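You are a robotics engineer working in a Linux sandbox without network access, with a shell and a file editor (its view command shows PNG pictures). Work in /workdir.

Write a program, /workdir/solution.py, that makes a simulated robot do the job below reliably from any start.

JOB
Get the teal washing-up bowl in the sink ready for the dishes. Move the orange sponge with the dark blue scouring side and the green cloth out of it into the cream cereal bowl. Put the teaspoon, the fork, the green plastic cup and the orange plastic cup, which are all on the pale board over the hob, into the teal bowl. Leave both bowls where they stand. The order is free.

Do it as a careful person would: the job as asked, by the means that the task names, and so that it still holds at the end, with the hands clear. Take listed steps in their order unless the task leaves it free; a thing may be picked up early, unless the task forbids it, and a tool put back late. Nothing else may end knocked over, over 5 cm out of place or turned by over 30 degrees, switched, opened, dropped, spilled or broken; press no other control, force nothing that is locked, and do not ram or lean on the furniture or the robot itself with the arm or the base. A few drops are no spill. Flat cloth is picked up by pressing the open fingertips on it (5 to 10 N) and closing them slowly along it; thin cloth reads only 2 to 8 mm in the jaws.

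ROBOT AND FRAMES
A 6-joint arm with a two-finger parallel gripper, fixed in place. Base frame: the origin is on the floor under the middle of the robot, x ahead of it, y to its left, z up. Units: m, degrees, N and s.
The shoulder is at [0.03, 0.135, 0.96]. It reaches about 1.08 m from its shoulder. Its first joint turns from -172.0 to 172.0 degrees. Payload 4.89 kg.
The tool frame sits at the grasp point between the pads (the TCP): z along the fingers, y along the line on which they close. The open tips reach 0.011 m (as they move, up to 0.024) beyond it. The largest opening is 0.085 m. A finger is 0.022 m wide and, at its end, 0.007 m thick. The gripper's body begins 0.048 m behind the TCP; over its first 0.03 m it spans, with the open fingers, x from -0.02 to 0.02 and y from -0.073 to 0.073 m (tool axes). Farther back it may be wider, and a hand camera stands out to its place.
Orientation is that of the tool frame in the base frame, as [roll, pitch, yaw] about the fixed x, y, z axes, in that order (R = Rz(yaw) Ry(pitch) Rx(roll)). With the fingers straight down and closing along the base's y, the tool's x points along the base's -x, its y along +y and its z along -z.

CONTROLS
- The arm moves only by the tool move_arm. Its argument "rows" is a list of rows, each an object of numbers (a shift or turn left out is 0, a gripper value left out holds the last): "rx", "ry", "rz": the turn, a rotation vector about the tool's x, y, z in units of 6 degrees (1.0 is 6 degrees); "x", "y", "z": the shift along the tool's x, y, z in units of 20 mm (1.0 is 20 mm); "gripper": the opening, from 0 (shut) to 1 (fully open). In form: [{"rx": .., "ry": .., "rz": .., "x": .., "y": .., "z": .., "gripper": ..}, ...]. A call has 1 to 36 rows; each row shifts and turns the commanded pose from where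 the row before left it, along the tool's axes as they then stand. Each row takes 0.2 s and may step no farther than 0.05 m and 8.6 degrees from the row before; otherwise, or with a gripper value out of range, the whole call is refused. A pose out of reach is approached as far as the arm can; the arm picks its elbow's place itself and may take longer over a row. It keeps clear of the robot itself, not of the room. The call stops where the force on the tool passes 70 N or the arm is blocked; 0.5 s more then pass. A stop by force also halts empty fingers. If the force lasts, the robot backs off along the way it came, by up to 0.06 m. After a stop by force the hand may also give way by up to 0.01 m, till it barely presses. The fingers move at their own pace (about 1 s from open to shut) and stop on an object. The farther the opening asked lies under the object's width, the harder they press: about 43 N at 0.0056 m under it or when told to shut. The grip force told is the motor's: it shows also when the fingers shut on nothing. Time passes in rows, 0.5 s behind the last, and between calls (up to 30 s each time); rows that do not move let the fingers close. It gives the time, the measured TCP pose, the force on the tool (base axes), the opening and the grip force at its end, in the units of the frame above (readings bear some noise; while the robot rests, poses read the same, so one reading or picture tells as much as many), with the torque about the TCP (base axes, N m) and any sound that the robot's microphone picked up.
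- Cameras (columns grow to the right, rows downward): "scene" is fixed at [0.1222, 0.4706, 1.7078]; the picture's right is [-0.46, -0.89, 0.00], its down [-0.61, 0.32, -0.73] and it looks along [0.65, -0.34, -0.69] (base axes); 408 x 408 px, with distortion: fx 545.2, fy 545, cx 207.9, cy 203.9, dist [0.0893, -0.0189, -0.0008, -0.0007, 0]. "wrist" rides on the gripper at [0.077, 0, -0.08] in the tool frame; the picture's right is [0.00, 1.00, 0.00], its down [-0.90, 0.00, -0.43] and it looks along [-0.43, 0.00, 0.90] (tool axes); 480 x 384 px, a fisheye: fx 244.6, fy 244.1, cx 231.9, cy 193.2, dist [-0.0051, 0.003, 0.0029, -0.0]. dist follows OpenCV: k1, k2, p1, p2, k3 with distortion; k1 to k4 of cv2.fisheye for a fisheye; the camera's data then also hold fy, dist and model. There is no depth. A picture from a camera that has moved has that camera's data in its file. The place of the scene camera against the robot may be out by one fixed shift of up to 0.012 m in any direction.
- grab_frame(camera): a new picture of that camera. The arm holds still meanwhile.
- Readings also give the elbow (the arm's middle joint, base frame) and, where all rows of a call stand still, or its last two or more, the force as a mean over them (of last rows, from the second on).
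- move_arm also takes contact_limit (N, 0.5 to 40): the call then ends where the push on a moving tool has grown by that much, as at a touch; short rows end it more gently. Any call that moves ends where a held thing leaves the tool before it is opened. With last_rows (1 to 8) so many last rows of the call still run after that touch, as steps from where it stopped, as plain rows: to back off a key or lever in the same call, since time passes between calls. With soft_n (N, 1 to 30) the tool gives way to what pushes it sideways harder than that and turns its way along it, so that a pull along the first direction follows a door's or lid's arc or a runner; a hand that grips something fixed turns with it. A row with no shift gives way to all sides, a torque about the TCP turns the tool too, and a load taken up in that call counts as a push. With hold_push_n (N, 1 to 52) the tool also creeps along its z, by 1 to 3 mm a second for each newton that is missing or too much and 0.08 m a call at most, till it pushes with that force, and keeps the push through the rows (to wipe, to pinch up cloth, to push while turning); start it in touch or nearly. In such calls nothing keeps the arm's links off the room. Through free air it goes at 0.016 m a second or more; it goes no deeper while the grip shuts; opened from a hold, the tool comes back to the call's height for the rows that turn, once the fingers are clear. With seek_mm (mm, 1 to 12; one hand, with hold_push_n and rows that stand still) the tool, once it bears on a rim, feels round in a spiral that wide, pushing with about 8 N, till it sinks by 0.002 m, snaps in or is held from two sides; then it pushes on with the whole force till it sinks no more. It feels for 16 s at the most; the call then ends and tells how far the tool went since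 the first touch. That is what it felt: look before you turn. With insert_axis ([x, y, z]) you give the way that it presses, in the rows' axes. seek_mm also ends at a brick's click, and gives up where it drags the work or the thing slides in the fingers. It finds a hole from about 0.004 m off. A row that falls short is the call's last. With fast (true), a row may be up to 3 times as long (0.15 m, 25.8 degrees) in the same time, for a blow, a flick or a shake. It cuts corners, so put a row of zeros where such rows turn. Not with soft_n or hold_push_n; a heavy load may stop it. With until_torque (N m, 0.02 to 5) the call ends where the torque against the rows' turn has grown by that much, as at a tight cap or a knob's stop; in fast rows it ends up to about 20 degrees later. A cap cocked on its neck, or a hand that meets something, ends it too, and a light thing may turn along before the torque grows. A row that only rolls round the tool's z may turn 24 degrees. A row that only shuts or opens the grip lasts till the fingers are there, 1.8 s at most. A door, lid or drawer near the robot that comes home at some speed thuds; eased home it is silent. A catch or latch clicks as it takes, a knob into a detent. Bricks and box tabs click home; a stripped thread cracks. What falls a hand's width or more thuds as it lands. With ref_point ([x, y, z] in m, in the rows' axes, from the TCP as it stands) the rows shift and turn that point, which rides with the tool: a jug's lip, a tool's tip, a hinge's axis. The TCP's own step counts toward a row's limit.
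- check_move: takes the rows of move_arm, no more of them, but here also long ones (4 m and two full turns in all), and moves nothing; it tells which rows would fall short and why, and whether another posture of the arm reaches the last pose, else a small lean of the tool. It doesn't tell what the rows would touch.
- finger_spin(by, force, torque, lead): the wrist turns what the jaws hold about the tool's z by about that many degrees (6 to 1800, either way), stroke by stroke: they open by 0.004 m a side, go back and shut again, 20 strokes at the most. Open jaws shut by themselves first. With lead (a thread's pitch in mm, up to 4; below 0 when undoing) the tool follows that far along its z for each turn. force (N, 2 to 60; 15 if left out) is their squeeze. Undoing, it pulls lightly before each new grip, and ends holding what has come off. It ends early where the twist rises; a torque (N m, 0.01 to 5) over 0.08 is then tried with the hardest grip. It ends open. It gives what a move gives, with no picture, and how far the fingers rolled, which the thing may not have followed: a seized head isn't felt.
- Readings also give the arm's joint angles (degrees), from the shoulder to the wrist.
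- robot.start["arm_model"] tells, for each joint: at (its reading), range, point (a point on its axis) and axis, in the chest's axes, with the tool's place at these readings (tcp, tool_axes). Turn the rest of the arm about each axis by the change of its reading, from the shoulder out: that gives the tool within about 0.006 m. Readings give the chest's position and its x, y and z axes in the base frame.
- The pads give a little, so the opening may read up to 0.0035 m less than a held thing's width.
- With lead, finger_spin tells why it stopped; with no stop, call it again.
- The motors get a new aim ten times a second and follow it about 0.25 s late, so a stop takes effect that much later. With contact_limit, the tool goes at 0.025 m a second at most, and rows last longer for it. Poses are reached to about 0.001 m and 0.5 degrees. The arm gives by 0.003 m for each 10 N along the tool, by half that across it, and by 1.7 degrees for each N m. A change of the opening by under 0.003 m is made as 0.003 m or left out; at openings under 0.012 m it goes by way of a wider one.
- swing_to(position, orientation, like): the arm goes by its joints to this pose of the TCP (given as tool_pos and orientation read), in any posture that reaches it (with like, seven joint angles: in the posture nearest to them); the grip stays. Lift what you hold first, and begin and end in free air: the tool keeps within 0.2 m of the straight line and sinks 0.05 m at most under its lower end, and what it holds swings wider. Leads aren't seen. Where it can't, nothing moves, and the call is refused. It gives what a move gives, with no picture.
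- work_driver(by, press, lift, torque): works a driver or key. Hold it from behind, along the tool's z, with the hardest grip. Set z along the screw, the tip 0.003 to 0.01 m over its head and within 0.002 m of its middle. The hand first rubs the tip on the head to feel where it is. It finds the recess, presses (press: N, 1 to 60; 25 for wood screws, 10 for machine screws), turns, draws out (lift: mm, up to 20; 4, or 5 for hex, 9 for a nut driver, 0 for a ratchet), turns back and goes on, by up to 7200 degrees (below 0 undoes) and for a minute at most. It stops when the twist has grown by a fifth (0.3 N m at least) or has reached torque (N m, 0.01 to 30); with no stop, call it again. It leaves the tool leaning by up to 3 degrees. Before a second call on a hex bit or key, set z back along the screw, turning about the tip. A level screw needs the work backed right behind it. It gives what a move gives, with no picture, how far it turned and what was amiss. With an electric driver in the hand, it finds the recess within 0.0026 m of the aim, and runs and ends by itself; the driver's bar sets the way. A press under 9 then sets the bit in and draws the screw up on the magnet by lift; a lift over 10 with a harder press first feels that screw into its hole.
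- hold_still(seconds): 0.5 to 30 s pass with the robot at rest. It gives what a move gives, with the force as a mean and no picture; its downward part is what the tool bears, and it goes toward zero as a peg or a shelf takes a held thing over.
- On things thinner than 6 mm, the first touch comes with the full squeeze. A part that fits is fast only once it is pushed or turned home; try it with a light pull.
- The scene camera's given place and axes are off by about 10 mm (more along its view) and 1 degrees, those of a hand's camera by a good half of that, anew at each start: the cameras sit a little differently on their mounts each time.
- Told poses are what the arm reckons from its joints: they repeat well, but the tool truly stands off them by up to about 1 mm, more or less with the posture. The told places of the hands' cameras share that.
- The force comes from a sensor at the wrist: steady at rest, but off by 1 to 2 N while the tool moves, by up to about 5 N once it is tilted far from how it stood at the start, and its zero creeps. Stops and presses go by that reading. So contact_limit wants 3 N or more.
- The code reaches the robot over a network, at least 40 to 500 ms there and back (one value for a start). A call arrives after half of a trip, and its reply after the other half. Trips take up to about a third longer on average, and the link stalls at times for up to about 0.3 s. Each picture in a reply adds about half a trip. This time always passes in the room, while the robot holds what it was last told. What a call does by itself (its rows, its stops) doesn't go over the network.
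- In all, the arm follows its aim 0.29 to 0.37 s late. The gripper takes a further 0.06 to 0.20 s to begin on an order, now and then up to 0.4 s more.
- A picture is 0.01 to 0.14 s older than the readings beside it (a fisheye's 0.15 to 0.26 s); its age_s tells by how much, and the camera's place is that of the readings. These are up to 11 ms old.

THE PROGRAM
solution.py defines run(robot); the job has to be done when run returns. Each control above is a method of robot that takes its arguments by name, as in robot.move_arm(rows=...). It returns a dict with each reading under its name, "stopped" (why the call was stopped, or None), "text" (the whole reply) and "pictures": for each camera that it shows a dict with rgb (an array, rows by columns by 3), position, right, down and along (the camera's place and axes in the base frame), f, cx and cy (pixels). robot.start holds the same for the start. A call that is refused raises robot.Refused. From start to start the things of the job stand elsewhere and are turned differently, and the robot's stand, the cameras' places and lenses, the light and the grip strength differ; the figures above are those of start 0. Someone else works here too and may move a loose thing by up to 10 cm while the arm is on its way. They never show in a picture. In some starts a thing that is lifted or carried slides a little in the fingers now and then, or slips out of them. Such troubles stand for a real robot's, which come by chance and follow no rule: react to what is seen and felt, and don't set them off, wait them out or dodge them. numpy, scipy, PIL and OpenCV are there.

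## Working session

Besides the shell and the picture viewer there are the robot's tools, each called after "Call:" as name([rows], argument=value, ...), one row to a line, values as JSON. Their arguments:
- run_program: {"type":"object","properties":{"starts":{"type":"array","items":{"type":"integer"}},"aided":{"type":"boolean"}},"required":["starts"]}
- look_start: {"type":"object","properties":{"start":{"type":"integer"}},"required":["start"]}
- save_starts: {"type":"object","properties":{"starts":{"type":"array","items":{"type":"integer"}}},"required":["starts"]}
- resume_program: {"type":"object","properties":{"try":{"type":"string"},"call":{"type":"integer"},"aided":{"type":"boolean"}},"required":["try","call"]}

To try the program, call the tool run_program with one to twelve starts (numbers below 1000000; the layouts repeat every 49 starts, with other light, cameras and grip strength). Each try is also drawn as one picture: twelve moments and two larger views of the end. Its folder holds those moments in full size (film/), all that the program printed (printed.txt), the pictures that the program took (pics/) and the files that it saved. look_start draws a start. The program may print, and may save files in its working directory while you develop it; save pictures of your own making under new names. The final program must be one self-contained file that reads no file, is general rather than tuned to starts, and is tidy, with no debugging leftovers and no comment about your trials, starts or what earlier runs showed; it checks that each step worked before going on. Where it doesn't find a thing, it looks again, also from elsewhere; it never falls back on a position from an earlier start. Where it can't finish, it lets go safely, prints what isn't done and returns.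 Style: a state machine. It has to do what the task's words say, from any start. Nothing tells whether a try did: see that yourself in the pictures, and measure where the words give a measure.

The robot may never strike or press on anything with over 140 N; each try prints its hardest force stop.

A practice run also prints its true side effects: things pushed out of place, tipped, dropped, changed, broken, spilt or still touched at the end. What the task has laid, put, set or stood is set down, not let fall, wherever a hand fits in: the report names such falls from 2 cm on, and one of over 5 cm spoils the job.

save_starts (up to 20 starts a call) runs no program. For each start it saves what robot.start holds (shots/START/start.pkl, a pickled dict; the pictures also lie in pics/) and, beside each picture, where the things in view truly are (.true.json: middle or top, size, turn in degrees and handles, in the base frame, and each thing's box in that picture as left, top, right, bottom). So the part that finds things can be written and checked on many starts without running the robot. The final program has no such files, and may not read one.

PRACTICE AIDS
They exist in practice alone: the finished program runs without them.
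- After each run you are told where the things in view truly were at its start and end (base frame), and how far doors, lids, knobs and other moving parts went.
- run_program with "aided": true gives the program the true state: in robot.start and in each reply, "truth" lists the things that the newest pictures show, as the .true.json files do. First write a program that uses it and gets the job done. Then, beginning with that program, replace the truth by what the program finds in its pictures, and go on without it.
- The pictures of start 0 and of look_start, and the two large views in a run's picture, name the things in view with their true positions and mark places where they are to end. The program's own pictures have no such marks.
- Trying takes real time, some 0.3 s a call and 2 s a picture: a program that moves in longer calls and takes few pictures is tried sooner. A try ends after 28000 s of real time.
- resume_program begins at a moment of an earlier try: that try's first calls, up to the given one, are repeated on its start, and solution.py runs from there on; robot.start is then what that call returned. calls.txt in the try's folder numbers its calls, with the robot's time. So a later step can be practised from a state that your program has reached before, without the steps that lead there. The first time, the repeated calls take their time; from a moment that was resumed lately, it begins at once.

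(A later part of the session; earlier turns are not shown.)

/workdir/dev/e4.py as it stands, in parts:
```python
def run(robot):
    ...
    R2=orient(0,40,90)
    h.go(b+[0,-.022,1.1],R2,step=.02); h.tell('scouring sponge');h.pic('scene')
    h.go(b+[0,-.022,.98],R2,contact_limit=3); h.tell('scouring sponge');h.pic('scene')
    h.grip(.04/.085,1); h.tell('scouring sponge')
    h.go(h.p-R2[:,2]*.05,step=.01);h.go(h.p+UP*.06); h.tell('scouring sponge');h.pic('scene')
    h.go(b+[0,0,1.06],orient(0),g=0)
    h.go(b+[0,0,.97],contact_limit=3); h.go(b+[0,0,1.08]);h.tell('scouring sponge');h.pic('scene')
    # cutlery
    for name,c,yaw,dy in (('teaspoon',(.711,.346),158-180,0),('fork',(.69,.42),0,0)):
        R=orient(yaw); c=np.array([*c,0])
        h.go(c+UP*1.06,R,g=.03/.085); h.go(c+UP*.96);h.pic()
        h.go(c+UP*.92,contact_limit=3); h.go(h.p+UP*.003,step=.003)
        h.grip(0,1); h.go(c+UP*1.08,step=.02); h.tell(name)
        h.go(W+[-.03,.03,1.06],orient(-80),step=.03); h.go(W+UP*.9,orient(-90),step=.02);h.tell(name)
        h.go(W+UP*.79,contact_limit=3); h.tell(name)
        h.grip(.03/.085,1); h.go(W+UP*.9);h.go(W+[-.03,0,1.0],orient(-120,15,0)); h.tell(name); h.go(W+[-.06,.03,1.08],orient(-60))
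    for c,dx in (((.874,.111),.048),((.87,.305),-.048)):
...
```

```bash
mkdir -p /workdir/src; cd /workdir; cat > src/00_head.py <<'E'
"""Get the washing-up bowl ready: cloth and sponge into the cereal bowl, cutlery and cups in.

The file has four layers: geometry, vision, motion, and the state machine (class Job).
Lengths are in metres and angles in degrees, in the robot's base frame unless said otherwise.
"""
import itertools
import math
from dataclasses import dataclass
from functools import cached_property

import cv2
import numpy as np
from scipy import ndimage
from scipy.optimize import least_squares
from scipy.spatial.transform import Rotation

# ---------------------------------------------------------------------------- geometry

UP = np.array([0.0, 0.0, 1.0])
FULL_OPENING = 0.085

# Heights of the kitchen's surfaces.
BOARD_Z = 0.912
HOB_Z = 0.875
BASIN_FLOOR_Z = 0.774
BASIN_RIM_Z = 0.878
BOWL_RIM_Z = 0.98

# The board's middle as seen from the sink, its half sizes and its heading.
BOARD_FROM_SINK = np.array([-0.079, 0.44, 0.0])
BOARD_HALF = np.array([0.192, 0.189])
BOARD_HEADING = -3.0


def unit(v):
    v = np.asarray(v, float)
    return v / (np.linalg.norm(v, axis=-1, keepdims=True) + 1e-12)


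def level(p, z=0.0):
    """The point p, set at height z."""
    return np.array([p[0], p[1], z])


def apart(a, b):
    """Distance between two points in plan."""
    return math.hypot(a[0] - b[0], a[1] - b[1])


def along(heading):
    return np.array([math.cos(math.radians(heading)), math.sin(math.radians(heading)), 0.0])


def heading_of(v):
    return math.degrees(math.atan2(v[1], v[0]))


def wrap(angle):
    return (angle + 180.0) % 360.0 - 180.0


def turn(axis, angle):
    return Rotation.from_rotvec(unit(axis) * math.radians(angle)).as_matrix()


def tool_axes(spin, lean=0.0, toward=0.0):
    """Fingers down, spun about the vertical, then leaning with their tips toward a heading."""
    return turn(along(toward - 90), lean) @ turn(UP, spin) @ np.diag([-1.0, 1.0, -1.0])


def rings(profile, count=36):
    """Points on a body of revolution, given as (radius, height) pairs."""
    a = np.arange(count) * 2 * np.pi / count
    return np.vstack([np.column_stack([r * np.cos(a), r * np.sin(a), np.full(count, z)])
                      for r, z in profile])


def corners(xs, ys, zs):
    return np.array(list(itertools.product(xs, ys, zs)), float)


@dataclass
class Pose:
    centre: np.ndarray
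    axes: np.ndarray

    def apply(self, points):
        return self.centre + points @ self.axes.T

    def local(self, points):
        return (points - self.centre) @ self.axes


def upright(centre, heading=0.0):
    return Pose(np.array(centre, float), turn(UP, heading))


E
cat > src/10_view.py <<'E'
# ------------------------------------------------------------------------------ vision

# Hue range (degrees) and least saturation of each colour, after white balance.
COLOURS = {
    "teal": (170, 201, 0.45),
    "blue": (201, 250, 0.30),
    "green": (75, 160, 0.22),
    "orange": (8, 36, 0.50),
    "cream": (38, 70, 0.12),
}


class Camera:
    """What is learnt about one camera: how it sits on its mount, and its colour cast."""

    def __init__(self):
        self.mount = np.zeros(6)
        self.gain = np.ones(3)


class View:
    """One picture, with its geometry and its colour masks."""

    def __init__(self, picture, camera, tool=None, opening=FULL_OPENING):
        self.picture, self.camera, self.tool, self.opening = picture, camera, tool, opening
        u, _, vt = np.linalg.svd(np.array([picture["right"], picture["down"], picture["along"]]))
        self.axes = (u @ vt).T
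        self.focal = np.array([picture["f"], picture.get("fy", picture["f"])])
        self.middle = np.array([picture["cx"], picture["cy"]])
        self.dist = list(picture.get("dist", [])) + [0.0] * 5
        self.fisheye = picture.get("model") == "fisheye"
        self.masks = {}

    def pose(self, mount=None):
        mount = self.camera.mount if mount is None else mount
        return Pose(self.picture["position"] + self.axes @ mount[:3],
                    self.axes @ Rotation.from_rotvec(mount[3:]).as_matrix())

    def project(self, points, mount=None):
        c, k = self.pose(mount).local(points), self.dist
        r = np.hypot(c[..., 0], c[..., 1]) + 1e-12
        if self.fisheye:
            t = np.arctan2(r, c[..., 2])
            scale = t * (1 + k[0] * t**2 + k[1] * t**4 + k[2] * t**6 + k[3] * t**8)
        else:
            t = np.minimum(r / np.maximum(c[..., 2], 1e-6), 1.2)
            scale = t * (1 + k[0] * t**2 + k[1] * t**4 + k[4] * t**6)
        return self.middle + self.focal * c[..., :2] * (scale / r)[..., None]

    def rays(self, pixels):
        """Directions of sight; the lens's slight distortion is left out."""
        q = (np.asarray(pixels, float) - self.middle) / self.focal
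        r = np.linalg.norm(q, axis=-1, keepdims=True) + 1e-12
        t = r if self.fisheye else np.arctan(r)
        return np.concatenate([q / r * np.sin(t), np.cos(t)], -1) @ self.pose().axes.T

    def on_level(self, pixels, z):
        """Where the lines of sight through these pixels meet the height z."""
        eye, d = self.pose().centre, self.rays(pixels)
        return eye + d * (z - eye[2]) / np.minimum(d[..., 2:], -1e-3)

    @staticmethod
    def sample(image, pixels):
        flat = pixels.reshape(-1, pixels.shape[-2], 2).astype(np.float32)
        values = cv2.remap(image, flat[..., 0], flat[..., 1], cv2.INTER_LINEAR)
        return values.reshape(pixels.shape[:-1] + image.shape[2:])

    def silhouette(self, points):
        image = np.zeros(self.picture["rgb"].shape[:2], np.uint8)
        cv2.fillConvexPoly(image, cv2.convexHull(self.project(points).round().astype(np.int32)), 1)
        return image

    @cached_property
    def clear(self):
        """1 where the picture shows the room, 0 on the hand and outside the lens's circle."""
        rows, columns = np.indices(self.picture["rgb"].shape[:2])
        hidden = np.hypot(columns - self.middle[0], rows - self.middle[1]) > 1.02 * self.focal[0]
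        hidden = hidden.astype(np.uint8)
        if self.tool is not None:
            for part in hand_parts(self.opening):
                hidden |= self.silhouette(self.tool.apply(part))
        return 1 - cv2.dilate(hidden, np.ones((9, 9))).astype(np.float32)

    @cached_property
    def rgb(self):
        raw = self.picture["rgb"].astype(np.float32) / 255
        return cv2.GaussianBlur(raw, (0, 0), 0.7) * self.camera.gain.astype(np.float32)

    def mask(self, *colours):
        """1 where the picture has one of these colours."""
        if colours not in self.masks:
            hue, saturation, value = cv2.split(cv2.cvtColor(self.rgb, cv2.COLOR_RGB2HSV))
            hit = np.zeros(hue.shape, bool)
            for low, high, least in (COLOURS[c] for c in colours):
                hit |= (hue >= low) & (hue < high) & (saturation > least) & (value > 0.05)
            self.masks[colours] = cv2.medianBlur(hit.astype(np.float32), 3) * self.clear
        return self.masks[colours]


def tip_reach(opening):
    """How far the fingertips stand beyond the TCP."""
    return 0.024 - 0.013 * (opening / FULL_OPENING) ** 2


def hand_parts(opening):
    """The gripper as convex point sets in the tool frame."""
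    half, tip = opening / 2, tip_reach(opening)
    parts = [corners((-0.036, 0.036), (-0.04, 0.04), (-0.075, -0.1))]
    for side in (np.array([1, 1, 1]), np.array([1, -1, 1])):
        pad = corners((-0.011, 0.011), (half, half + 0.008), (tip, tip - 0.04))
        joint = corners((-0.018, 0.018), (half - 0.004, half + 0.026), (tip - 0.042, tip - 0.055))
        root = corners((-0.02, 0.02), (0.0, half / 2 + 0.055), (-0.085,))
        parts += [pad * side, np.vstack([joint, root]) * side]
    return parts


E
cat > dev/lib.py <<'E'
import glob,pickle,json,sys,time
exec(''.join(open(f).read() for f in sorted(glob.glob('/workdir/src/*.py'))))
def load(f): return pickle.load(open(f,'rb'))
def mkview(d,cam): return View(d,cam,Pose(d['tp'],d['tR']),d['width'])
def grid(ims,cols,f='/workdir/viz/s.png',sc=1):
    ims=[cv2.resize(i,None,fx=sc,fy=sc,interpolation=cv2.INTER_AREA if sc<1 else cv2.INTER_CUBIC) for i in ims]
    H=max(i.shape[0] for i in ims);W=max(i.shape[1] for i in ims)
    ims=[cv2.copyMakeBorder(i,0,H-i.shape[0],0,W-i.shape[1],0) for i in ims]
    while len(ims)%cols: ims.append(ims[0]*0)
    cv2.imwrite(f,np.vstack([np.hstack(ims[i:i+cols]) for i in range(0,len(ims),cols)])[:,:,::-1])
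PAL=dict(teal=(0,200,200),blue=(0,0,255),green=(0,220,0),orange=(255,120,0),cream=(255,255,120))
def classes(v):
    im=(v.picture['rgb']*.35).astype(np.uint8)
    for c,p in PAL.items(): im[v.mask(c)>0]=p
    im[v.clear==0]=v.picture['rgb'][v.clear==0]//2+np.array([70,0,70],np.uint8)
    return im
SURVEYS=[0,6,9,11,13,14,20,22,31,40,44,48]
def survey(s):
    st=load(f'/workdir/runs/014_start{s}/start.pkl'); ds=[load(f) for f in sorted(glob.glob(f'/workdir/runs/014_start{s}/f*.pkl'))]
    T={}
    for d in ds:
        for t in d['truth']:
            n=t['name']
            if n=='plastic cup': n='orange' if t['centre'][1]-[x for x in st['truth'] if x['name']=='washing-up bowl'][0]['centre'][1]<.39 else 'green'
            T[n]=t
    return st,ds,T
E
cat > dev/t1.py <<'E'
exec(open('/workdir/dev/lib.py').read())
ims=[]
for s in SURVEYS:
    st,ds,T=survey(s); cam=Camera(); W=level(T['washing-up bowl']['centre'])
    v=mkview(ds[0],cam)
    P=level(W+BOARD_FROM_SINK,BOARD_Z)+corners(np.linspace(-.15,.1,12),np.linspace(-.05,.15,12),[0])
    c=v.sample(v.rgb,v.project(P)); g=np.median(c/c.mean(1,keepdims=True),0); cam.gain=1/g; print(s,g.round(3))
    ims.append(classes(mkview(ds[3 if len(ims)%2 else 0],cam)))
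grid(ims,4,sc=.85)
E
python3 dev/t1.py
```

```text
0 [1.03  0.975 0.995]
6 [1.044 0.989 0.967]
9 [1.02  0.995 0.984]
11 [1.05  0.977 0.974]
13 [1.028 0.969 1.006]
14 [1.052 0.984 0.96 ]
20 [1.095 0.981 0.925]
22 [1.026 0.975 0.997]
31 [1.084 0.961 0.955]
40 [1.076 0.972 0.953]
44 [0.976 0.974 1.048]
48 [1.067 0.996 0.941]
```

View /workdir/viz/s.png

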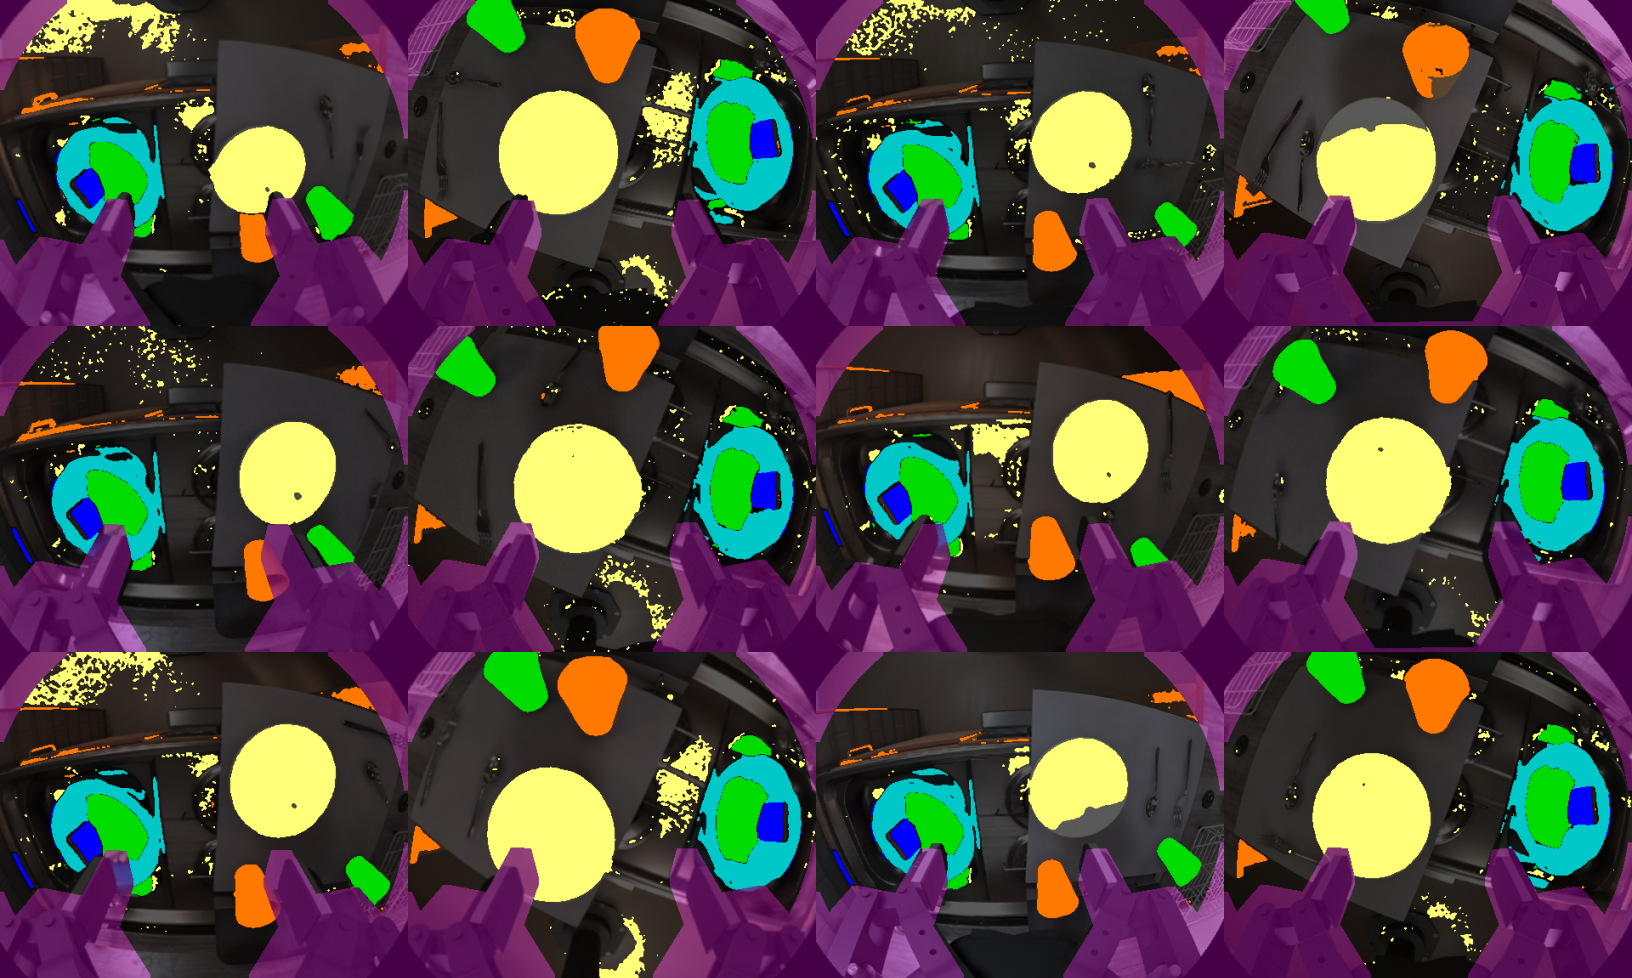

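```bash
cd /workdir; cat > dev/t2.py <<'E'
exec(open('/workdir/dev/lib.py').read())
ims=[]
for s in SURVEYS:
    st,ds,T=survey(s); cam=Camera(); W=level(T['washing-up bowl']['centre'])
    v=mkview(ds[0],cam)
    P=level(W+BOARD_FROM_SINK,BOARD_Z)+corners(np.linspace(-.15,.1,12),np.linspace(-.05,.15,12),[0])
    c=v.sample(v.rgb,v.project(P)); g=np.median(c/c.mean(1,keepdims=True),0); cam.gain=1/g
    v=mkview(ds[4],cam); u=v.project(W+[.029,-.068,.83]).astype(int)
    crop=v.picture['rgb'][u[1]-45:u[1]+45,u[0]-45:u[0]+45]; ims.append(crop)
    hsv=cv2.cvtColor(v.rgb,cv2.COLOR_RGB2HSV)[u[1]-45:u[1]+45,u[0]-45:u[0]+45]
    r=v.rgb[u[1]-45:u[1]+45,u[0]-45:u[0]+45]; m=(r[...,0]-r[...,2]); k=m>np.sort(m.ravel())[-120]
    out=f"{s} sponge {np.median(hsv[k],0).round(2)}"
    v=mkview(ds[3],cam); hsv=cv2.cvtColor(v.rgb,cv2.COLOR_RGB2HSV)
    for n,c,pts in (('cream',level(T['cereal bowl']['centre']),rings([(.065,.975)])),('teal',W,rings([(.105,.85)]))):
        px=v.project(c+pts); h=v.sample(hsv,px); raw=v.sample(v.picture['rgb'],px); ok=v.sample(v.clear,px)>.9
        out+=f" {n} h{np.percentile(h[ok,0],[10,90]).round()} s{np.percentile(h[ok,1],[10,90]).round(2)} max{raw[raw.sum(1).argmax()]}"
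    v=mkview(ds[4],cam); hsv=cv2.cvtColor(v.rgb,cv2.COLOR_RGB2HSV)
    px=v.project(W+[.008,.023,.8]+rings([(.03,0),(.015,0)])); h=v.sample(hsv,px); out+=f" cloth {np.percentile(h[:,0],[5,95]).round()}"
    v=mkview(ds[2],cam); hsv=cv2.cvtColor(v.rgb,cv2.COLOR_RGB2HSV)
    px=v.project(T['green']['centre']+rings([(.02,0),(.015,-.02)])); h=v.sample(hsv,px); ok=v.sample(v.clear,px)>.9; out+=f" gcup {np.percentile(h[ok,0],[5,95]).round()}"
    print(out)
grid(ims,6,sc=3)
E
python3 dev/t2.py
```

```text
0 sponge [27.05  0.64  0.54] cream h[43. 60.] s[0.15 0.3 ] max[222 210 182] teal h[134. 192.] s[0.37 0.98] max[ 81 120  95] cloth [ 97. 103.] gcup [115. 128.]
6 sponge [27.41  0.67  0.52] cream h[45. 58.] s[0.16 0.28] max[238 224 185] teal h[ 77. 189.] s[0.39 0.96] max[100 127  86] cloth [ 95. 100.] gcup [118. 125.]
9 sponge [27.97  0.64  0.44] cream h[44. 61.] s[0.14 0.31] max[195 191 162] teal h[161. 191.] s[0.48 0.98] max[ 38 124 139] cloth [ 99. 106.] gcup [120. 129.]
11 sponge [27.88  0.64  0.64] cream h[ 41. 183.] s[0.07 0.33] max[255 255 255] teal h[187. 191.] s[0.38 0.97] max[ 82 205 223] cloth [ 94. 108.] gcup [119. 126.]
13 sponge [26.93  0.65  0.51] cream h[43. 63.] s[0.14 0.3 ] max[217 205 182] teal h[186. 213.] s[0.63 0.96] max[ 40 125 151] cloth [ 98. 105.] gcup [118. 128.]
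14 sponge [26.59  0.65  0.49] cream h[43. 62.] s[0.14 0.31] max[227 212 182] teal h[ 82. 191.] s[0.42 0.98] max[ 46 128 138] cloth [ 95. 104.] gcup [116. 129.]
20 sponge [28.77  0.65  0.68] cream h[47. 59.] s[0.1  0.26] max[235 217 195] teal h[ 69. 189.] s[0.34 0.94] max[137 181 128] cloth [ 96. 100.] gcup [117. 125.]
22 sponge [27.69  0.64  0.5 ] cream h[44. 62.] s[0.13 0.3 ] max[240 230 204] teal h[107. 190.] s[0.35 0.99] max[ 23 140 165] cloth [ 97. 105.] gcup [111. 127.]
31 sponge [28.29  0.65  0.5 ] cream h[43. 64.] s[0.15 0.31] max[215 190 160] teal h[186. 211.] s[0.66 0.96] max[ 65 127 146] cloth [100. 106.] gcup [124. 128.]
40 sponge [27.33  0.67  0.47] cream h[44. 55.] s[0.17 0.28] max[251 224 185] teal h[184. 211.] s[0.63 0.94] max[ 51 139 151] cloth [ 96. 100.] gcup [115. 125.]
44 sponge [27.44  0.64  0.62] cream h[44. 62.] s[0.08 0.28] max[254 254 253] teal h[146. 190.] s[0.34 0.96] max[119 172 134] cloth [ 98. 104.] gcup [120. 129.]
48 sponge [27.03  0.67  0.42] cream h[45. 64.] s[0.14 0.29] max[206 194 157] teal h[ 41. 191.] s[0.43 0.96] max[ 64 117  99] cloth [ 97. 102.] gcup [113. 127.]
```

View /workdir/viz/s.png

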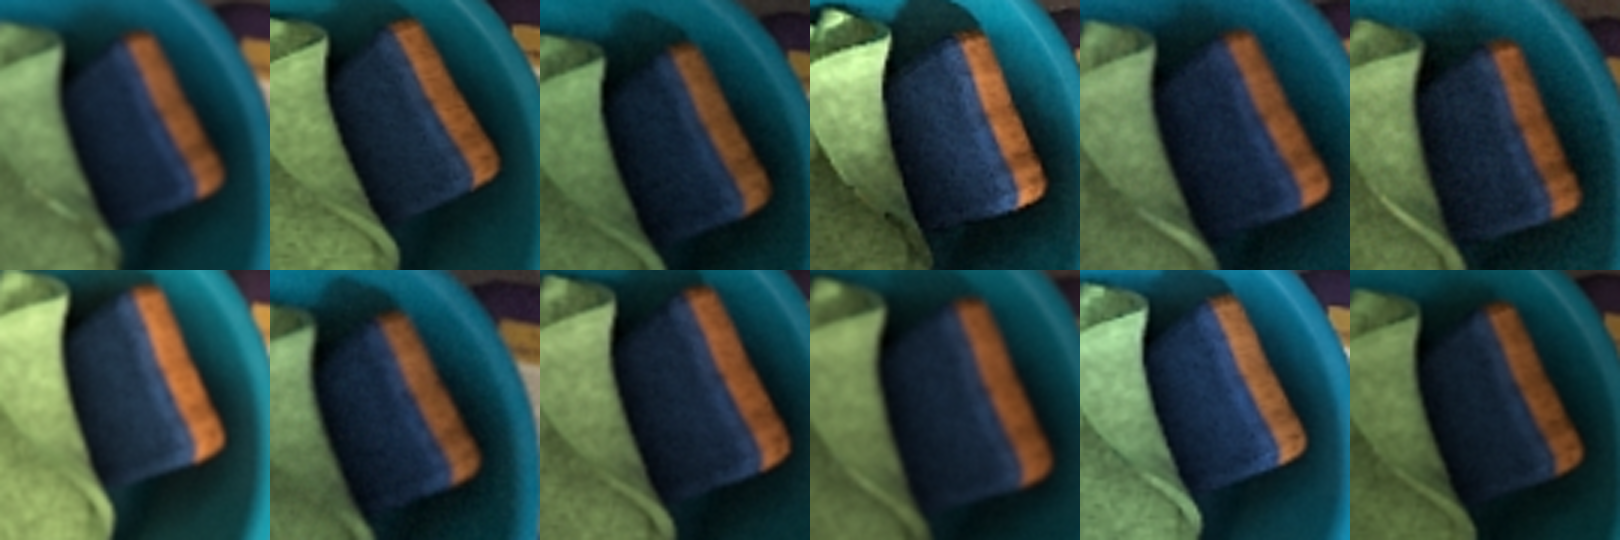

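```bash
cd /workdir; python3 - <<'E'
s=open('src/10_view.py').read()
s=s.replace('''    "green": (75, 160, 0.22),
    "orange": (8, 36, 0.50),
    "cream": (38, 70, 0.12),
''','''    "lime": (75, 111, 0.22),
    "green": (108, 155, 0.25),
    "orange": (8, 36, 0.48),
    "cream": (39, 72, 0.09),
''')
old=s[s.index('    def mask(self, *colours):'):s.index('def tip_reach')]
new='''    def mask(self, colours):
        """1 where the picture has one of these colours; glare pales them and shifts their hue."""
        if colours not in self.masks:
            hue, saturation, value = cv2.split(cv2.cvtColor(self.rgb, cv2.COLOR_RGB2HSV))
            glare = self.picture["rgb"].max(2) >= 248
            hit = glare & (saturation < 0.2) & ("cream" in colours)
            for low, high, least in (COLOURS[c] for c in colours):
                hit |= ((hue >= low) & (hue < high + 12 * glare) & (value > 0.05)
                        & (saturation > least * (1 - 0.3 * glare)))
            hit = cv2.medianBlur(hit.astype(np.float32), 3)
            if len(colours) > 1:
                hit = cv2.morphologyEx(hit, cv2.MORPH_CLOSE, np.ones((7, 7)))
            self.masks[colours] = hit * self.clear
        return self.masks[colours]


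'''
s=s.replace(old,new)
s=s.replace("parts = [corners((-0.036, 0.036), (-0.04, 0.04), (-0.075, -0.1))]","parts = [corners((-0.03, 0.03), (-0.036, 0.036), (-0.066, -0.1))]")
open('src/10_view.py','w').write(s)
E
cat > src/12_fit.py <<'E'
@dataclass
class Shape:
    """A convex thing: its colours, its hull, and test points on it and just beside it."""
    colours: tuple
    hull: np.ndarray
    inner: np.ndarray = None
    beside: np.ndarray = None


CUP_HEIGHT = 0.1
CUP_HULL = rings([(0.026, -0.05), (0.037, 0.05)])
CUP_INNER = rings([(0.022, -0.04), (0.027, 0.0), (0.032, 0.045)], 8)
SPONGE_HALF = np.array([0.04, 0.041, 0.011])

SHAPES = {
    "basin": Shape(("teal",), rings([(0.132, 0.869)]),
                   rings([(0.12, 0.868)], 24), rings([(0.155, 0.875)], 24)),
    "bowl": Shape(("cream",), rings([(0.075, 0.978), (0.06, 0.94), (0.035, 0.913)]),
                  rings([(0.066, 0.975), (0.045, 0.96)], 16), rings([(0.09, 0.98)], 24)),
    "green cup": Shape(("green",), CUP_HULL, CUP_INNER),
    "orange cup": Shape(("orange",), CUP_HULL, CUP_INNER),
    "sponge": Shape(("orange", "blue"), corners(*[(-h, h) for h in SPONGE_HALF])),
}
IN_PLAN, IN_SPACE = (0, 1), (0, 1, 2, 3, 4, 5)


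def plan_grid(middle, half_x, half_y, step):
    return middle + corners(np.arange(-half_x, half_x + 1e-6, step),
                            np.arange(-half_y, half_y + 1e-6, step), (0.0,))


def likely_spots(views, shape, spots, count=3):
    """The few spots, well apart, at which the upright shape covers most of its colour."""
    score = np.zeros(len(spots))
    for view in views:
        mask = view.mask(shape.colours)
        score += view.sample(mask, view.project(spots[:, None] + shape.inner)).mean(1)
        if shape.beside is not None:
            score -= view.sample(mask, view.project(spots[:, None] + shape.beside)).mean(1)
    best = []
    while len(best) < count and score.max() > 0.2:
        best.append(spots[score.argmax()])
        score[np.linalg.norm(spots - best[-1], axis=1) < 0.04] = 0
    return best


def outline(view, shape, pose, count=64):
    """Evenly spaced points of the shape's outline (own frame), with their picture normals."""
    pixels = view.project(pose.apply(shape.hull))
    a = cv2.convexHull(pixels.astype(np.float32), returnPoints=False)[:, 0]
    b = np.roll(a, -1)
    sides = pixels[b] - pixels[a]
    lengths = np.linalg.norm(sides, axis=1) + 1e-9
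    ends = np.cumsum(lengths)
    s = (np.arange(count) + 0.5) * ends[-1] / count
    i = np.searchsorted(ends, s)
    part = ((ends[i] - s) / lengths[i])[:, None]
    points = shape.hull[a[i]] * part + shape.hull[b[i]] * (1 - part)
    return points, unit(sides[i, ::-1] * [1, -1])


def trace(view, shape, pose, reach):
    """Seek the thing's edge within reach pixels of its expected outline.

    Gives the outline points with an edge, their normals, the edges, and how many are in sight.
    """
    points, normals = outline(view, shape, pose)
    pixels = view.project(pose.apply(points))
    offsets = np.arange(-reach - 4, reach + 4.1, 0.5)
    lines = pixels[:, None] + normals[:, None] * offsets[:, None]
    clear = ndimage.minimum_filter1d(view.sample(view.clear, lines), 13, axis=1) > 0.99
    step = ndimage.correlate1d(view.sample(view.mask(shape.colours), lines),
                               np.r_[np.ones(7), 0, -np.ones(7)] / 7, axis=1)
    slope = np.linalg.norm(np.gradient(view.sample(view.rgb, lines), axis=1), axis=2)
    merit = (step > 0.45) * clear * (abs(offsets) <= reach) * slope / (1 + (offsets / reach) ** 2)
    weight = slope ** 2 * (abs(offsets - offsets[merit.argmax(1), None]) <= 2) + 1e-12
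    edges = pixels + normals * ((weight @ offsets) / weight.sum(1))[:, None]
    found = merit.max(1) > 0
    return points[found], normals[found], edges[found], clear[:, len(offsets) // 2].sum()


def shifted(pose, free, values):
    change = np.zeros(6)
    change[list(free)] = values
    return Pose(pose.centre + change[:3], Rotation.from_rotvec(change[3:]).as_matrix() @ pose.axes)


def misfit(view, pose, traced, mount=None):
    points, normals, edges, _ = traced
    return ((view.project(pose.apply(points), mount) - edges) * normals).sum(1)


def fit(views, shape, pose, free=IN_PLAN, reaches=(14, 7, 3)):
    """Draw the shape's outline onto the edges. Gives the pose and the share that matches."""
    scale = np.array([0.01] * 3 + [0.25] * 3)[list(free)]
    for reach in reaches:
        traces = [trace(view, shape, pose, reach) for view in views]

        def residuals(x):
            moved = shifted(pose, free, x * scale)
            return np.concatenate([x] + [misfit(v, moved, t) for v, t in zip(views, traces)])

        x = least_squares(residuals, np.zeros(len(free)), loss="cauchy", f_scale=reach / 3,
                          max_nfev=12).x
        pose = shifted(pose, free, x * scale)
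    matched = sum((abs(misfit(v, pose, t)) < 2).sum() for v, t in zip(views, traces))
    return pose, matched / max(sum(t[3] for t in traces), 28)


def find_upright(views, shape, spots, least=0.45):
    """The pose of a thing standing at one of these spots, or None."""
    fits = [fit(views, shape, upright(spot)) for spot in likely_spots(views, shape, spots)]
    pose, share = max(fits, key=lambda f: f[1], default=(None, 0))
    return pose if share >= least else None


def calibrate(views, things):
    """Set the camera's mount so that the standing things agree in all views."""
    camera, spread = views[0].camera, np.array([0.004] * 3 + [0.008] * 3)
    names = list(things)
    for reach in (12, 6, 3, 3):
        traces = [(k, view, trace(view, SHAPES[name], things[name], reach))
                  for k, name in enumerate(names) for view in views]

        def poses(x):
            return [shifted(things[name], IN_PLAN, 0.01 * x[6 + 2 * k:8 + 2 * k])
                    for k, name in enumerate(names)]

        def residuals(x):
            moved = poses(x)
            return np.concatenate([x] + [misfit(view, moved[k], traced, x[:6] * spread)
                                         for k, view, traced in traces])

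        x = least_squares(residuals, np.r_[camera.mount / spread, np.zeros(2 * len(names))],
                          loss="cauchy", f_scale=reach / 3, max_nfev=15).x
        camera.mount = x[:6] * spread
        things.update(zip(names, poses(x)))


E
sed -i 's/im\[v.mask(c)>0\]=p/im[v.mask((c,))>0]=p/; s/green=(0,220,0),/green=(0,160,0),lime=(130,255,0),/' dev/lib.py
cat >> dev/lib.py <<'E'
def balance(v,W):
    P=level(W+BOARD_FROM_SINK,BOARD_Z)+corners(np.linspace(-.15,.1,12),np.linspace(-.05,.15,12),[0])
    c=v.sample(v.rgb,v.project(P)); return 1/np.median(c/c.mean(1,keepdims=True),0)
def draw(im,v,shape,pose,col=(255,255,0),sc=1):
    for q in v.project(pose.apply(outline(v,shape,pose)[0])): cv2.circle(im,tuple(((q+.5)*sc).astype(int)),1,col,-1)
E
cat > dev/t3.py <<'E'
exec(open('/workdir/dev/lib.py').read())
ims=[];out={}
for s in SURVEYS:
    st,ds,T=survey(s); cam=Camera(); W=level(T['washing-up bowl']['centre']); t0=time.time()
    cam.gain=balance(mkview(ds[0],cam),W)
    vs=[mkview(d,cam) for d in ds]
    B=W+BOARD_FROM_SINK
    th={}
    for n,sp in (('basin',plan_grid(W+[.013,.011,0],.06,.06,.01)),('bowl',plan_grid(B,.2,.2,.01)),('green cup',plan_grid(level(B,.962),.2,.2,.01)),('orange cup',plan_grid(level(B,.962),.2,.2,.01))):
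        sp=likely_spots(vs,SHAPES[n],sp,1)
        if sp: th[n]=upright(sp[0])
    t1=time.time()
    calibrate(vs,th)
    tr={'basin':T['washing-up bowl'],'bowl':T['cereal bowl'],'green cup':T['green'],'orange cup':T['orange']}
    o=f"{s:2d} {t1-t0:.1f} {time.time()-t1:.1f} {(cam.mount[:3]*1e3).round(1)} {np.degrees(cam.mount[3:]).round(2)}"
    for n in th:
        o+=f" {n[:3]} {((th[n].centre-tr[n]['centre'])[:2]*1e3).round(1)} {fit(vs,SHAPES[n],th[n],reaches=(3,))[1]:.2f}"
    print(o); out[s]=(cam.mount,cam.gain)
pickle.dump(out,open('dev/cal.pkl','wb'))
E
python3 dev/t3.py
```

```text
 0 0.3 0.4 [  0.8   7.8 -13.8] [ 0.25 -0.14  0.09] bas [-3.  -2.1] 0.73 bow [ 0.1 -2.8] 0.95 gre [-2.  -4.3] 0.94 ora [-1.9 -2.8] 0.91
 6 0.3 0.4 [ 3.2 11.1 -2. ] [ 0.77 -0.48  0.1 ] bas [-1.1  0.2] 0.75 bow [ 1.4 -0.5] 0.95 gre [ 0.4 -1.1] 1.01 ora [-0.1 -1. ] 0.96
 9 0.2 0.4 [-2.4  2.  -3.8] [ 0.78  0.3  -0.04] bas [-2.  -0.7] 0.70 bow [-0.4 -1.3] 0.95 gre [-2. -2.] 1.00 ora [-2.  -1.2] 1.00
11 0.3 0.4 [-2.5  4.7 -0.9] [ 0.48 -0.31 -0.03] bas [-1.8 -0.9] 0.67 bow [-0.5  0.6] 0.86 gre [-2.4 -0.2] 0.95 ora [-1.3 -0.3] 0.96
13 0.2 0.4 [-6.5  3.   8.5] [0.65 0.   0.03] bas [-2.6  1.2] 0.67 bow [-0.7  0.7] 0.96 gre [-0.6  0.9] 0.87 ora [-1.3  0.4] 0.93
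14 0.2 0.4 [-3.5  2.4  2.6] [ 0.69  0.76 -0.16] bas [-2.6 -1.6] 0.71 bow [-0.7 -2. ] 0.95 gre [-2.4 -1.6] 0.99 ora [-2.5 -1.3] 1.00
20 0.3 0.4 [ 6.4  9.2 -2.7] [-0.06 -0.74 -0.26] bas [-1.3 -1.6] 0.75 bow [ 0.1 -1.4] 0.88 gre [-0.7 -2.4] 1.00 ora [-0.7 -1.9] 0.97
22 0.3 0.4 [ 4.6  2.  -2.8] [0.72 0.83 0.08] bas [-3.4 -0.6] 0.72 bow [-0.8 -1.3] 0.87 gre [-2.5 -2.4] 0.96 ora [-3.2 -1. ] 1.00
31 0.3 0.4 [ 1.3  3.9 18. ] [ 0.27 -0.57 -0.47] bas [-1.8 -0.4] 0.71 bow [-0.2 -0.4] 0.93 gre [-1.8 -1.3] 0.98 ora [-1.7 -0.5] 1.02
40 0.3 0.4 [ 0.7  1.5 18.4] [ 0.68 -0.02 -0.33] bas [-2.5 -0.4] 0.69 bow [-0.5 -0.9] 0.95 gre [-2.1 -1.7] 0.93 ora [-2.  -1.2] 0.96
44 0.3 0.4 [  0.2   7.1 -10.9] [-0.2  -0.24 -0.19] bas [-2.1 -1.6] 0.72 bow [-0.3 -1.4] 0.97 gre [-2.9 -3.3] 0.98 ora [-2.6 -0.8] 0.99
48 0.3 0.4 [ 0.7  1.8 -0.9] [ 0.19 -0.26 -0.32] bas [-1.2 -0.2] 0.71 bow [ 0.2 -1.2] 0.94 gre [-1.4 -1.8] 0.98 ora [-1.4 -1.3] 0.99
```

```bash
cd /workdir; cat > dev/t4.py <<'E'
exec(open('/workdir/dev/lib.py').read())
cal=load('dev/cal.pkl'); ims=[]
s=48
st,ds,T=survey(s); cam=Camera(); cam.mount,cam.gain=cal[s]
print([d.get('age_s') for d in ds])
for i in (0,3,4):
    v=mkview(ds[i],cam); W=level(T['washing-up bowl']['centre'])
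    im=cv2.resize(v.picture['rgb'],None,fx=3,fy=3,interpolation=cv2.INTER_CUBIC); im=(255*(im/255)**.7).astype(np.uint8)
    p,sh=fit([v],SHAPES['basin'],upright(W)); draw(im,v,SHAPES['basin'],p,sc=3); print(p.centre-W,sh)
    for q in trace(v,SHAPES['basin'],p,6)[2]: cv2.circle(im,tuple(((q+.5)*3).astype(int)),1,(255,0,0),-1)
    u=(v.project(W+UP*.87)*3).astype(int); h=310 if i==4 else 230
    im=cv2.copyMakeBorder(im,400,400,400,400,0); ims.append(im[u[1]+400-310:u[1]+400+310,u[0]+400-h:u[0]+400+h])
cv2.imwrite('viz/s.png',np.hstack(ims)[:,:,::-1])
E
python3 dev/t4.py
```

```text
[0.242, 0.241, 0.231, 0.253, 0.241]
[-0.00350974 -0.00091442  0.        ] 0.7962962962962963
[-0.00155438 -0.00100704  0.        ] 0.734375
[-0.00025162  0.00046695  0.        ] 0.6935483870967742
```

View /workdir/viz/s.png

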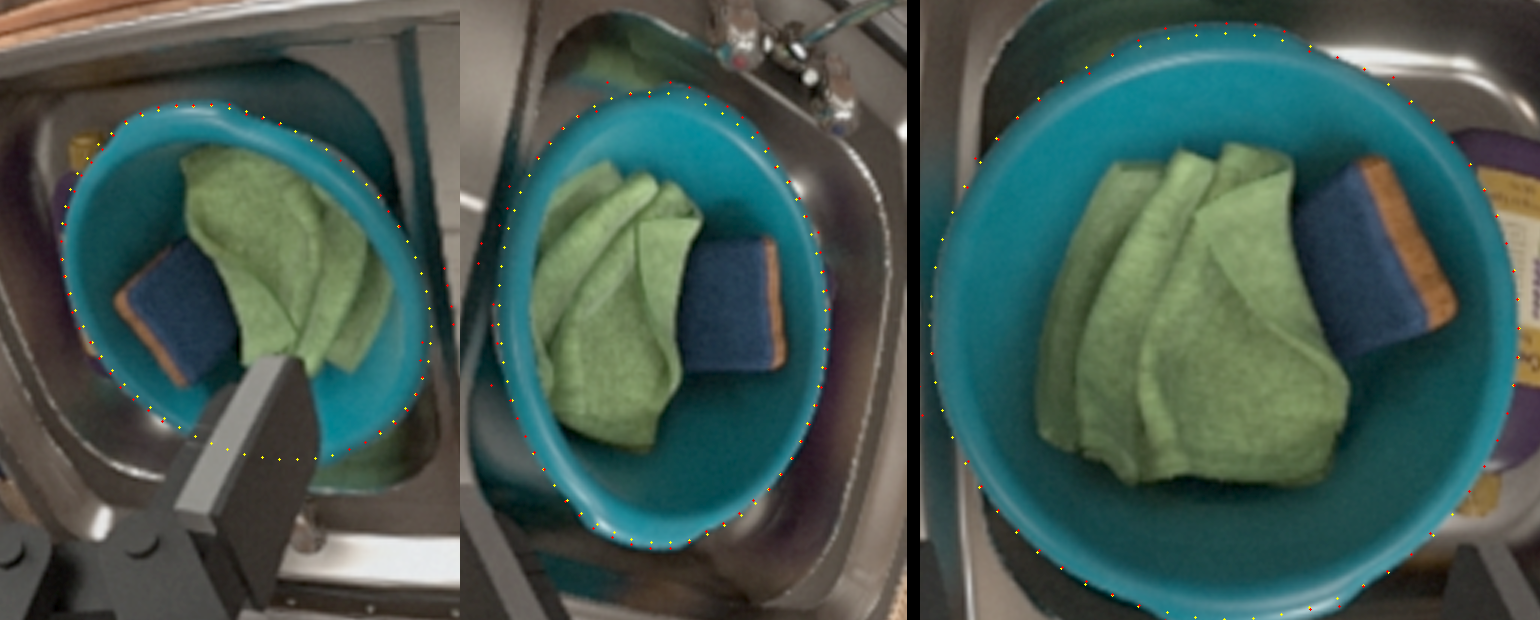

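```bash
cd /workdir; cat > src/14_cutlery.py <<'E'
# Outlines of the cutlery: (distance from the middle toward the head, half width).
CUTLERY = {
    "fork": [(-0.0975, 0.005), (-0.085, 0.006), (-0.02, 0.0045), (0.025, 0.004), (0.04, 0.011),
             (0.055, 0.0125), (0.0975, 0.011)],
    "teaspoon": [(-0.07, 0.004), (-0.06, 0.0055), (-0.01, 0.003), (0.022, 0.003), (0.032, 0.011),
                 (0.046, 0.0145), (0.062, 0.011), (0.07, 0.003)],
}
CUTLERY_RISE = 0.007
CELL = 0.0015


class PlanMap:
    """A square patch of a level surface, as an image: rows run along x and columns along y."""

    def __init__(self, middle, half):
        self.size = 2 * int(half / CELL) + 1
        self.origin = middle - CELL * (self.size // 2) * np.array([1, 1, 0])
        rows, columns = np.indices((self.size, self.size))
        self.points = self.origin + CELL * np.stack([rows, columns, 0 * rows], -1)

    def clutter(self, views, surface, covers):
        """How unlike the plain surface each cell looks (0 to 1), and how well it is seen.

        surface marks the cells of the plain surface; covers are point sets that hide it.
        """
        total, weights = 0.0, 1e-6
        for view in views:
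            pixels = view.project(self.points)
            hidden = cv2.morphologyEx(view.mask(("green", "lime", "orange")), cv2.MORPH_OPEN,
                                      np.ones((13, 13)))
            for points in covers:
                hidden = np.maximum(hidden, view.silhouette(points))
            seen = view.clear * (1 - cv2.dilate(hidden, np.ones((7, 7))))
            known = ((view.sample(seen, pixels) > 0.99) & surface).astype(np.float32)
            shade = np.log(view.sample(view.rgb, pixels).mean(2) + 0.03)
            around = cv2.GaussianBlur(shade * known, (0, 0), 12)
            around /= cv2.GaussianBlur(known, (0, 0), 12) + 1e-9
            filled = np.clip(np.where(known > 0, shade, around) * 70 + 245, 0, 255).astype(np.uint8)
            plain = (cv2.medianBlur(filled, 41) - 245.0) / 70
            grain = np.hypot(*np.gradient(cv2.GaussianBlur(shade, (0, 0), 0.7)))
            odd = np.clip(abs(shade - plain) / 0.2, 0, 1) + np.clip(grain / 0.05, 0, 1)
            weight = known * unit(view.pose().centre - self.points)[..., 2].clip(0) ** 6
            total, weights = total + weight * odd / 2, weights + weight
        return (total / weights).astype(np.float32), (weights > 0.01).astype(np.float32)

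    def stencil(self, name, heading):
        """The piece's outline at this heading, filled, in the middle of a small image."""
        half = np.array(CUTLERY[name])
        edge = np.vstack([half, half[::-1] * [1, -1]]) @ turn(UP, heading)[:2, :2].T
        image = np.zeros((151, 151), np.uint8)
        cv2.fillPoly(image, [((edge[:, ::-1] / CELL + 75) * 16).round().astype(np.int32)], 255,
                     cv2.LINE_AA, 4)
        return image.astype(np.float32) / 255

    def best_match(self, name, odd, seen, headings):
        """The pose at which the piece explains most clutter, and its score (1 is perfect)."""
        best = (-np.inf, None)
        for heading in headings:
            body = self.stencil(name, heading)
            margin = cv2.dilate(body, np.ones((13, 13))) - cv2.dilate(body, np.ones((5, 5)))
            score = cv2.filter2D((odd - 0.3) * seen / 0.7, -1, body / body.sum(),
                                 borderType=cv2.BORDER_CONSTANT)
            score -= cv2.filter2D(odd * seen, -1, 0.6 * margin / margin.sum(),
                                  borderType=cv2.BORDER_CONSTANT)
            cell = np.unravel_index(score.argmax(), score.shape)
            if score[cell] > best[0]:
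                best = (score[cell], upright(self.points[cell], heading))
        return best

    def find(self, name, odd, seen):
        _, rough = self.best_match(name, odd, seen, np.arange(0, 360, 6))
        return self.best_match(name, odd, seen, heading_of(rough.axes[:, 0]) + np.arange(-4, 5))

    def beside(self, name, pose):
        """1 on the cells that this piece leaves free."""
        local = abs(pose.local(self.points))
        return ((local[..., 0] > CUTLERY[name][-1][0] + 0.004) | (local[..., 1] > 0.016)).astype(
            np.float32)

    def find_cutlery(self, names, odd, seen, least=0.2):
        """Poses of the named pieces; each may claim its clutter first, and the best deal wins."""
        deals = []
        for order in itertools.permutations(names):
            left, deal, worth = seen, {}, 0.0
            for name in order:
                score, pose = self.find(name, odd, left)
                if score >= least:
                    deal[name] = pose
                    pose.score = score
                    worth += score * self.stencil(name, 0).sum()
                    left = left * self.beside(name, pose)
            deals.append((worth, deal))
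        return max(deals, key=lambda d: d[0])[1]


E
cat > dev/t5.py <<'E'
exec(open('/workdir/dev/lib.py').read())
cal=load('dev/cal.pkl'); ims=[]
for s in SURVEYS:
    st,ds,T=survey(s); cam=Camera(); cam.mount,cam.gain=cal[s]; W=level(T['washing-up bowl']['centre']); t0=time.time()
    vs=[mkview(d,cam) for d in ds[:4]]
    board=upright(level(W+BOARD_FROM_SINK,BOARD_Z+CUTLERY_RISE),BOARD_HEADING)
    pm=PlanMap(board.centre,.21)
    surf=(abs(board.local(pm.points)[...,:2])<BOARD_HALF-.005).all(-1)
    cov=[SHAPES['bowl'].hull+level(T['cereal bowl']['centre']),CUP_HULL+T['green']['centre'],CUP_HULL+T['orange']['centre']]
    odd,seen=pm.clutter(vs,surf,cov)
    r=pm.find_cutlery(['fork','teaspoon'],odd,seen)
    im=np.dstack([odd*255,odd*255,odd*255*seen+90*(1-seen)]).astype(np.uint8)
    o=f'{s:2d} {time.time()-t0:.1f}s'
    for n,p in r.items():
        e=upright(T[n]['centre'],T[n]['yaw']).local(p.centre)
        o+=f" {n} {p.score:.2f} {(e[:2]*1e3).round(1)} {wrap(heading_of(p.axes[:,0])-T[n]['yaw']):.0f}"
        q=[((p.apply(np.array([x,0,0]))-pm.origin)[1::-1]/CELL).astype(int) for x in(CUTLERY[n][0][0],CUTLERY[n][-1][0])]
        cv2.circle(im,tuple(q[0]),2,(255,0,0),-1); cv2.circle(im,tuple(q[1]),2,(0,255,0),-1)
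    print(o); ims.append(np.ascontiguousarray(im[::-1,::-1]))
grid(ims,4,sc=1.2)
E
python3 dev/t5.py
```

```text
 0 2.9s fork 0.50 [-0.2  3. ] -0 teaspoon 0.65 [3. 2.] -0
 6 2.6s fork 0.59 [-9.1  2.8] 1 teaspoon 0.67 [-0.4 -1. ] -1
 9 2.8s teaspoon 0.68 [-0. -0.] -0 fork 0.54 [-4.  -1.1] -1
11 3.0s fork 0.59 [-9.2 -0.1] 1 teaspoon 0.69 [0.7 1.4] 2
13 2.9s fork 0.43 [-2.   0.2] -1 teaspoon 0.59 [-5.4 -2.6] 1
14 2.6s fork 0.59 [-15.1   1.8] -0 teaspoon 0.58 [3.4 1.7] -0
20 2.8s fork 0.54 [ 3.1 -2.1] 1 teaspoon 0.62 [2.3 1.8] 1
22 2.7s teaspoon 0.59 [ 4.4 -0.7] 1 fork 0.48 [-0.4  3. ] -1
31 2.7s teaspoon 0.69 [3.  1.8] -0 fork 0.53 [-19.4  -1.5] -0
40 3.0s fork 0.42 [-2.  -2.5] 0 teaspoon 0.54 [0.5 0. ] 0
44 2.6s fork 0.50 [ 0.5 -2. ] 1 teaspoon 0.58 [ 0.5 -0.5] 1
48 2.7s fork 0.53 [-8.5 -1.9] -0 teaspoon 0.55 [1. 2.] -0
```

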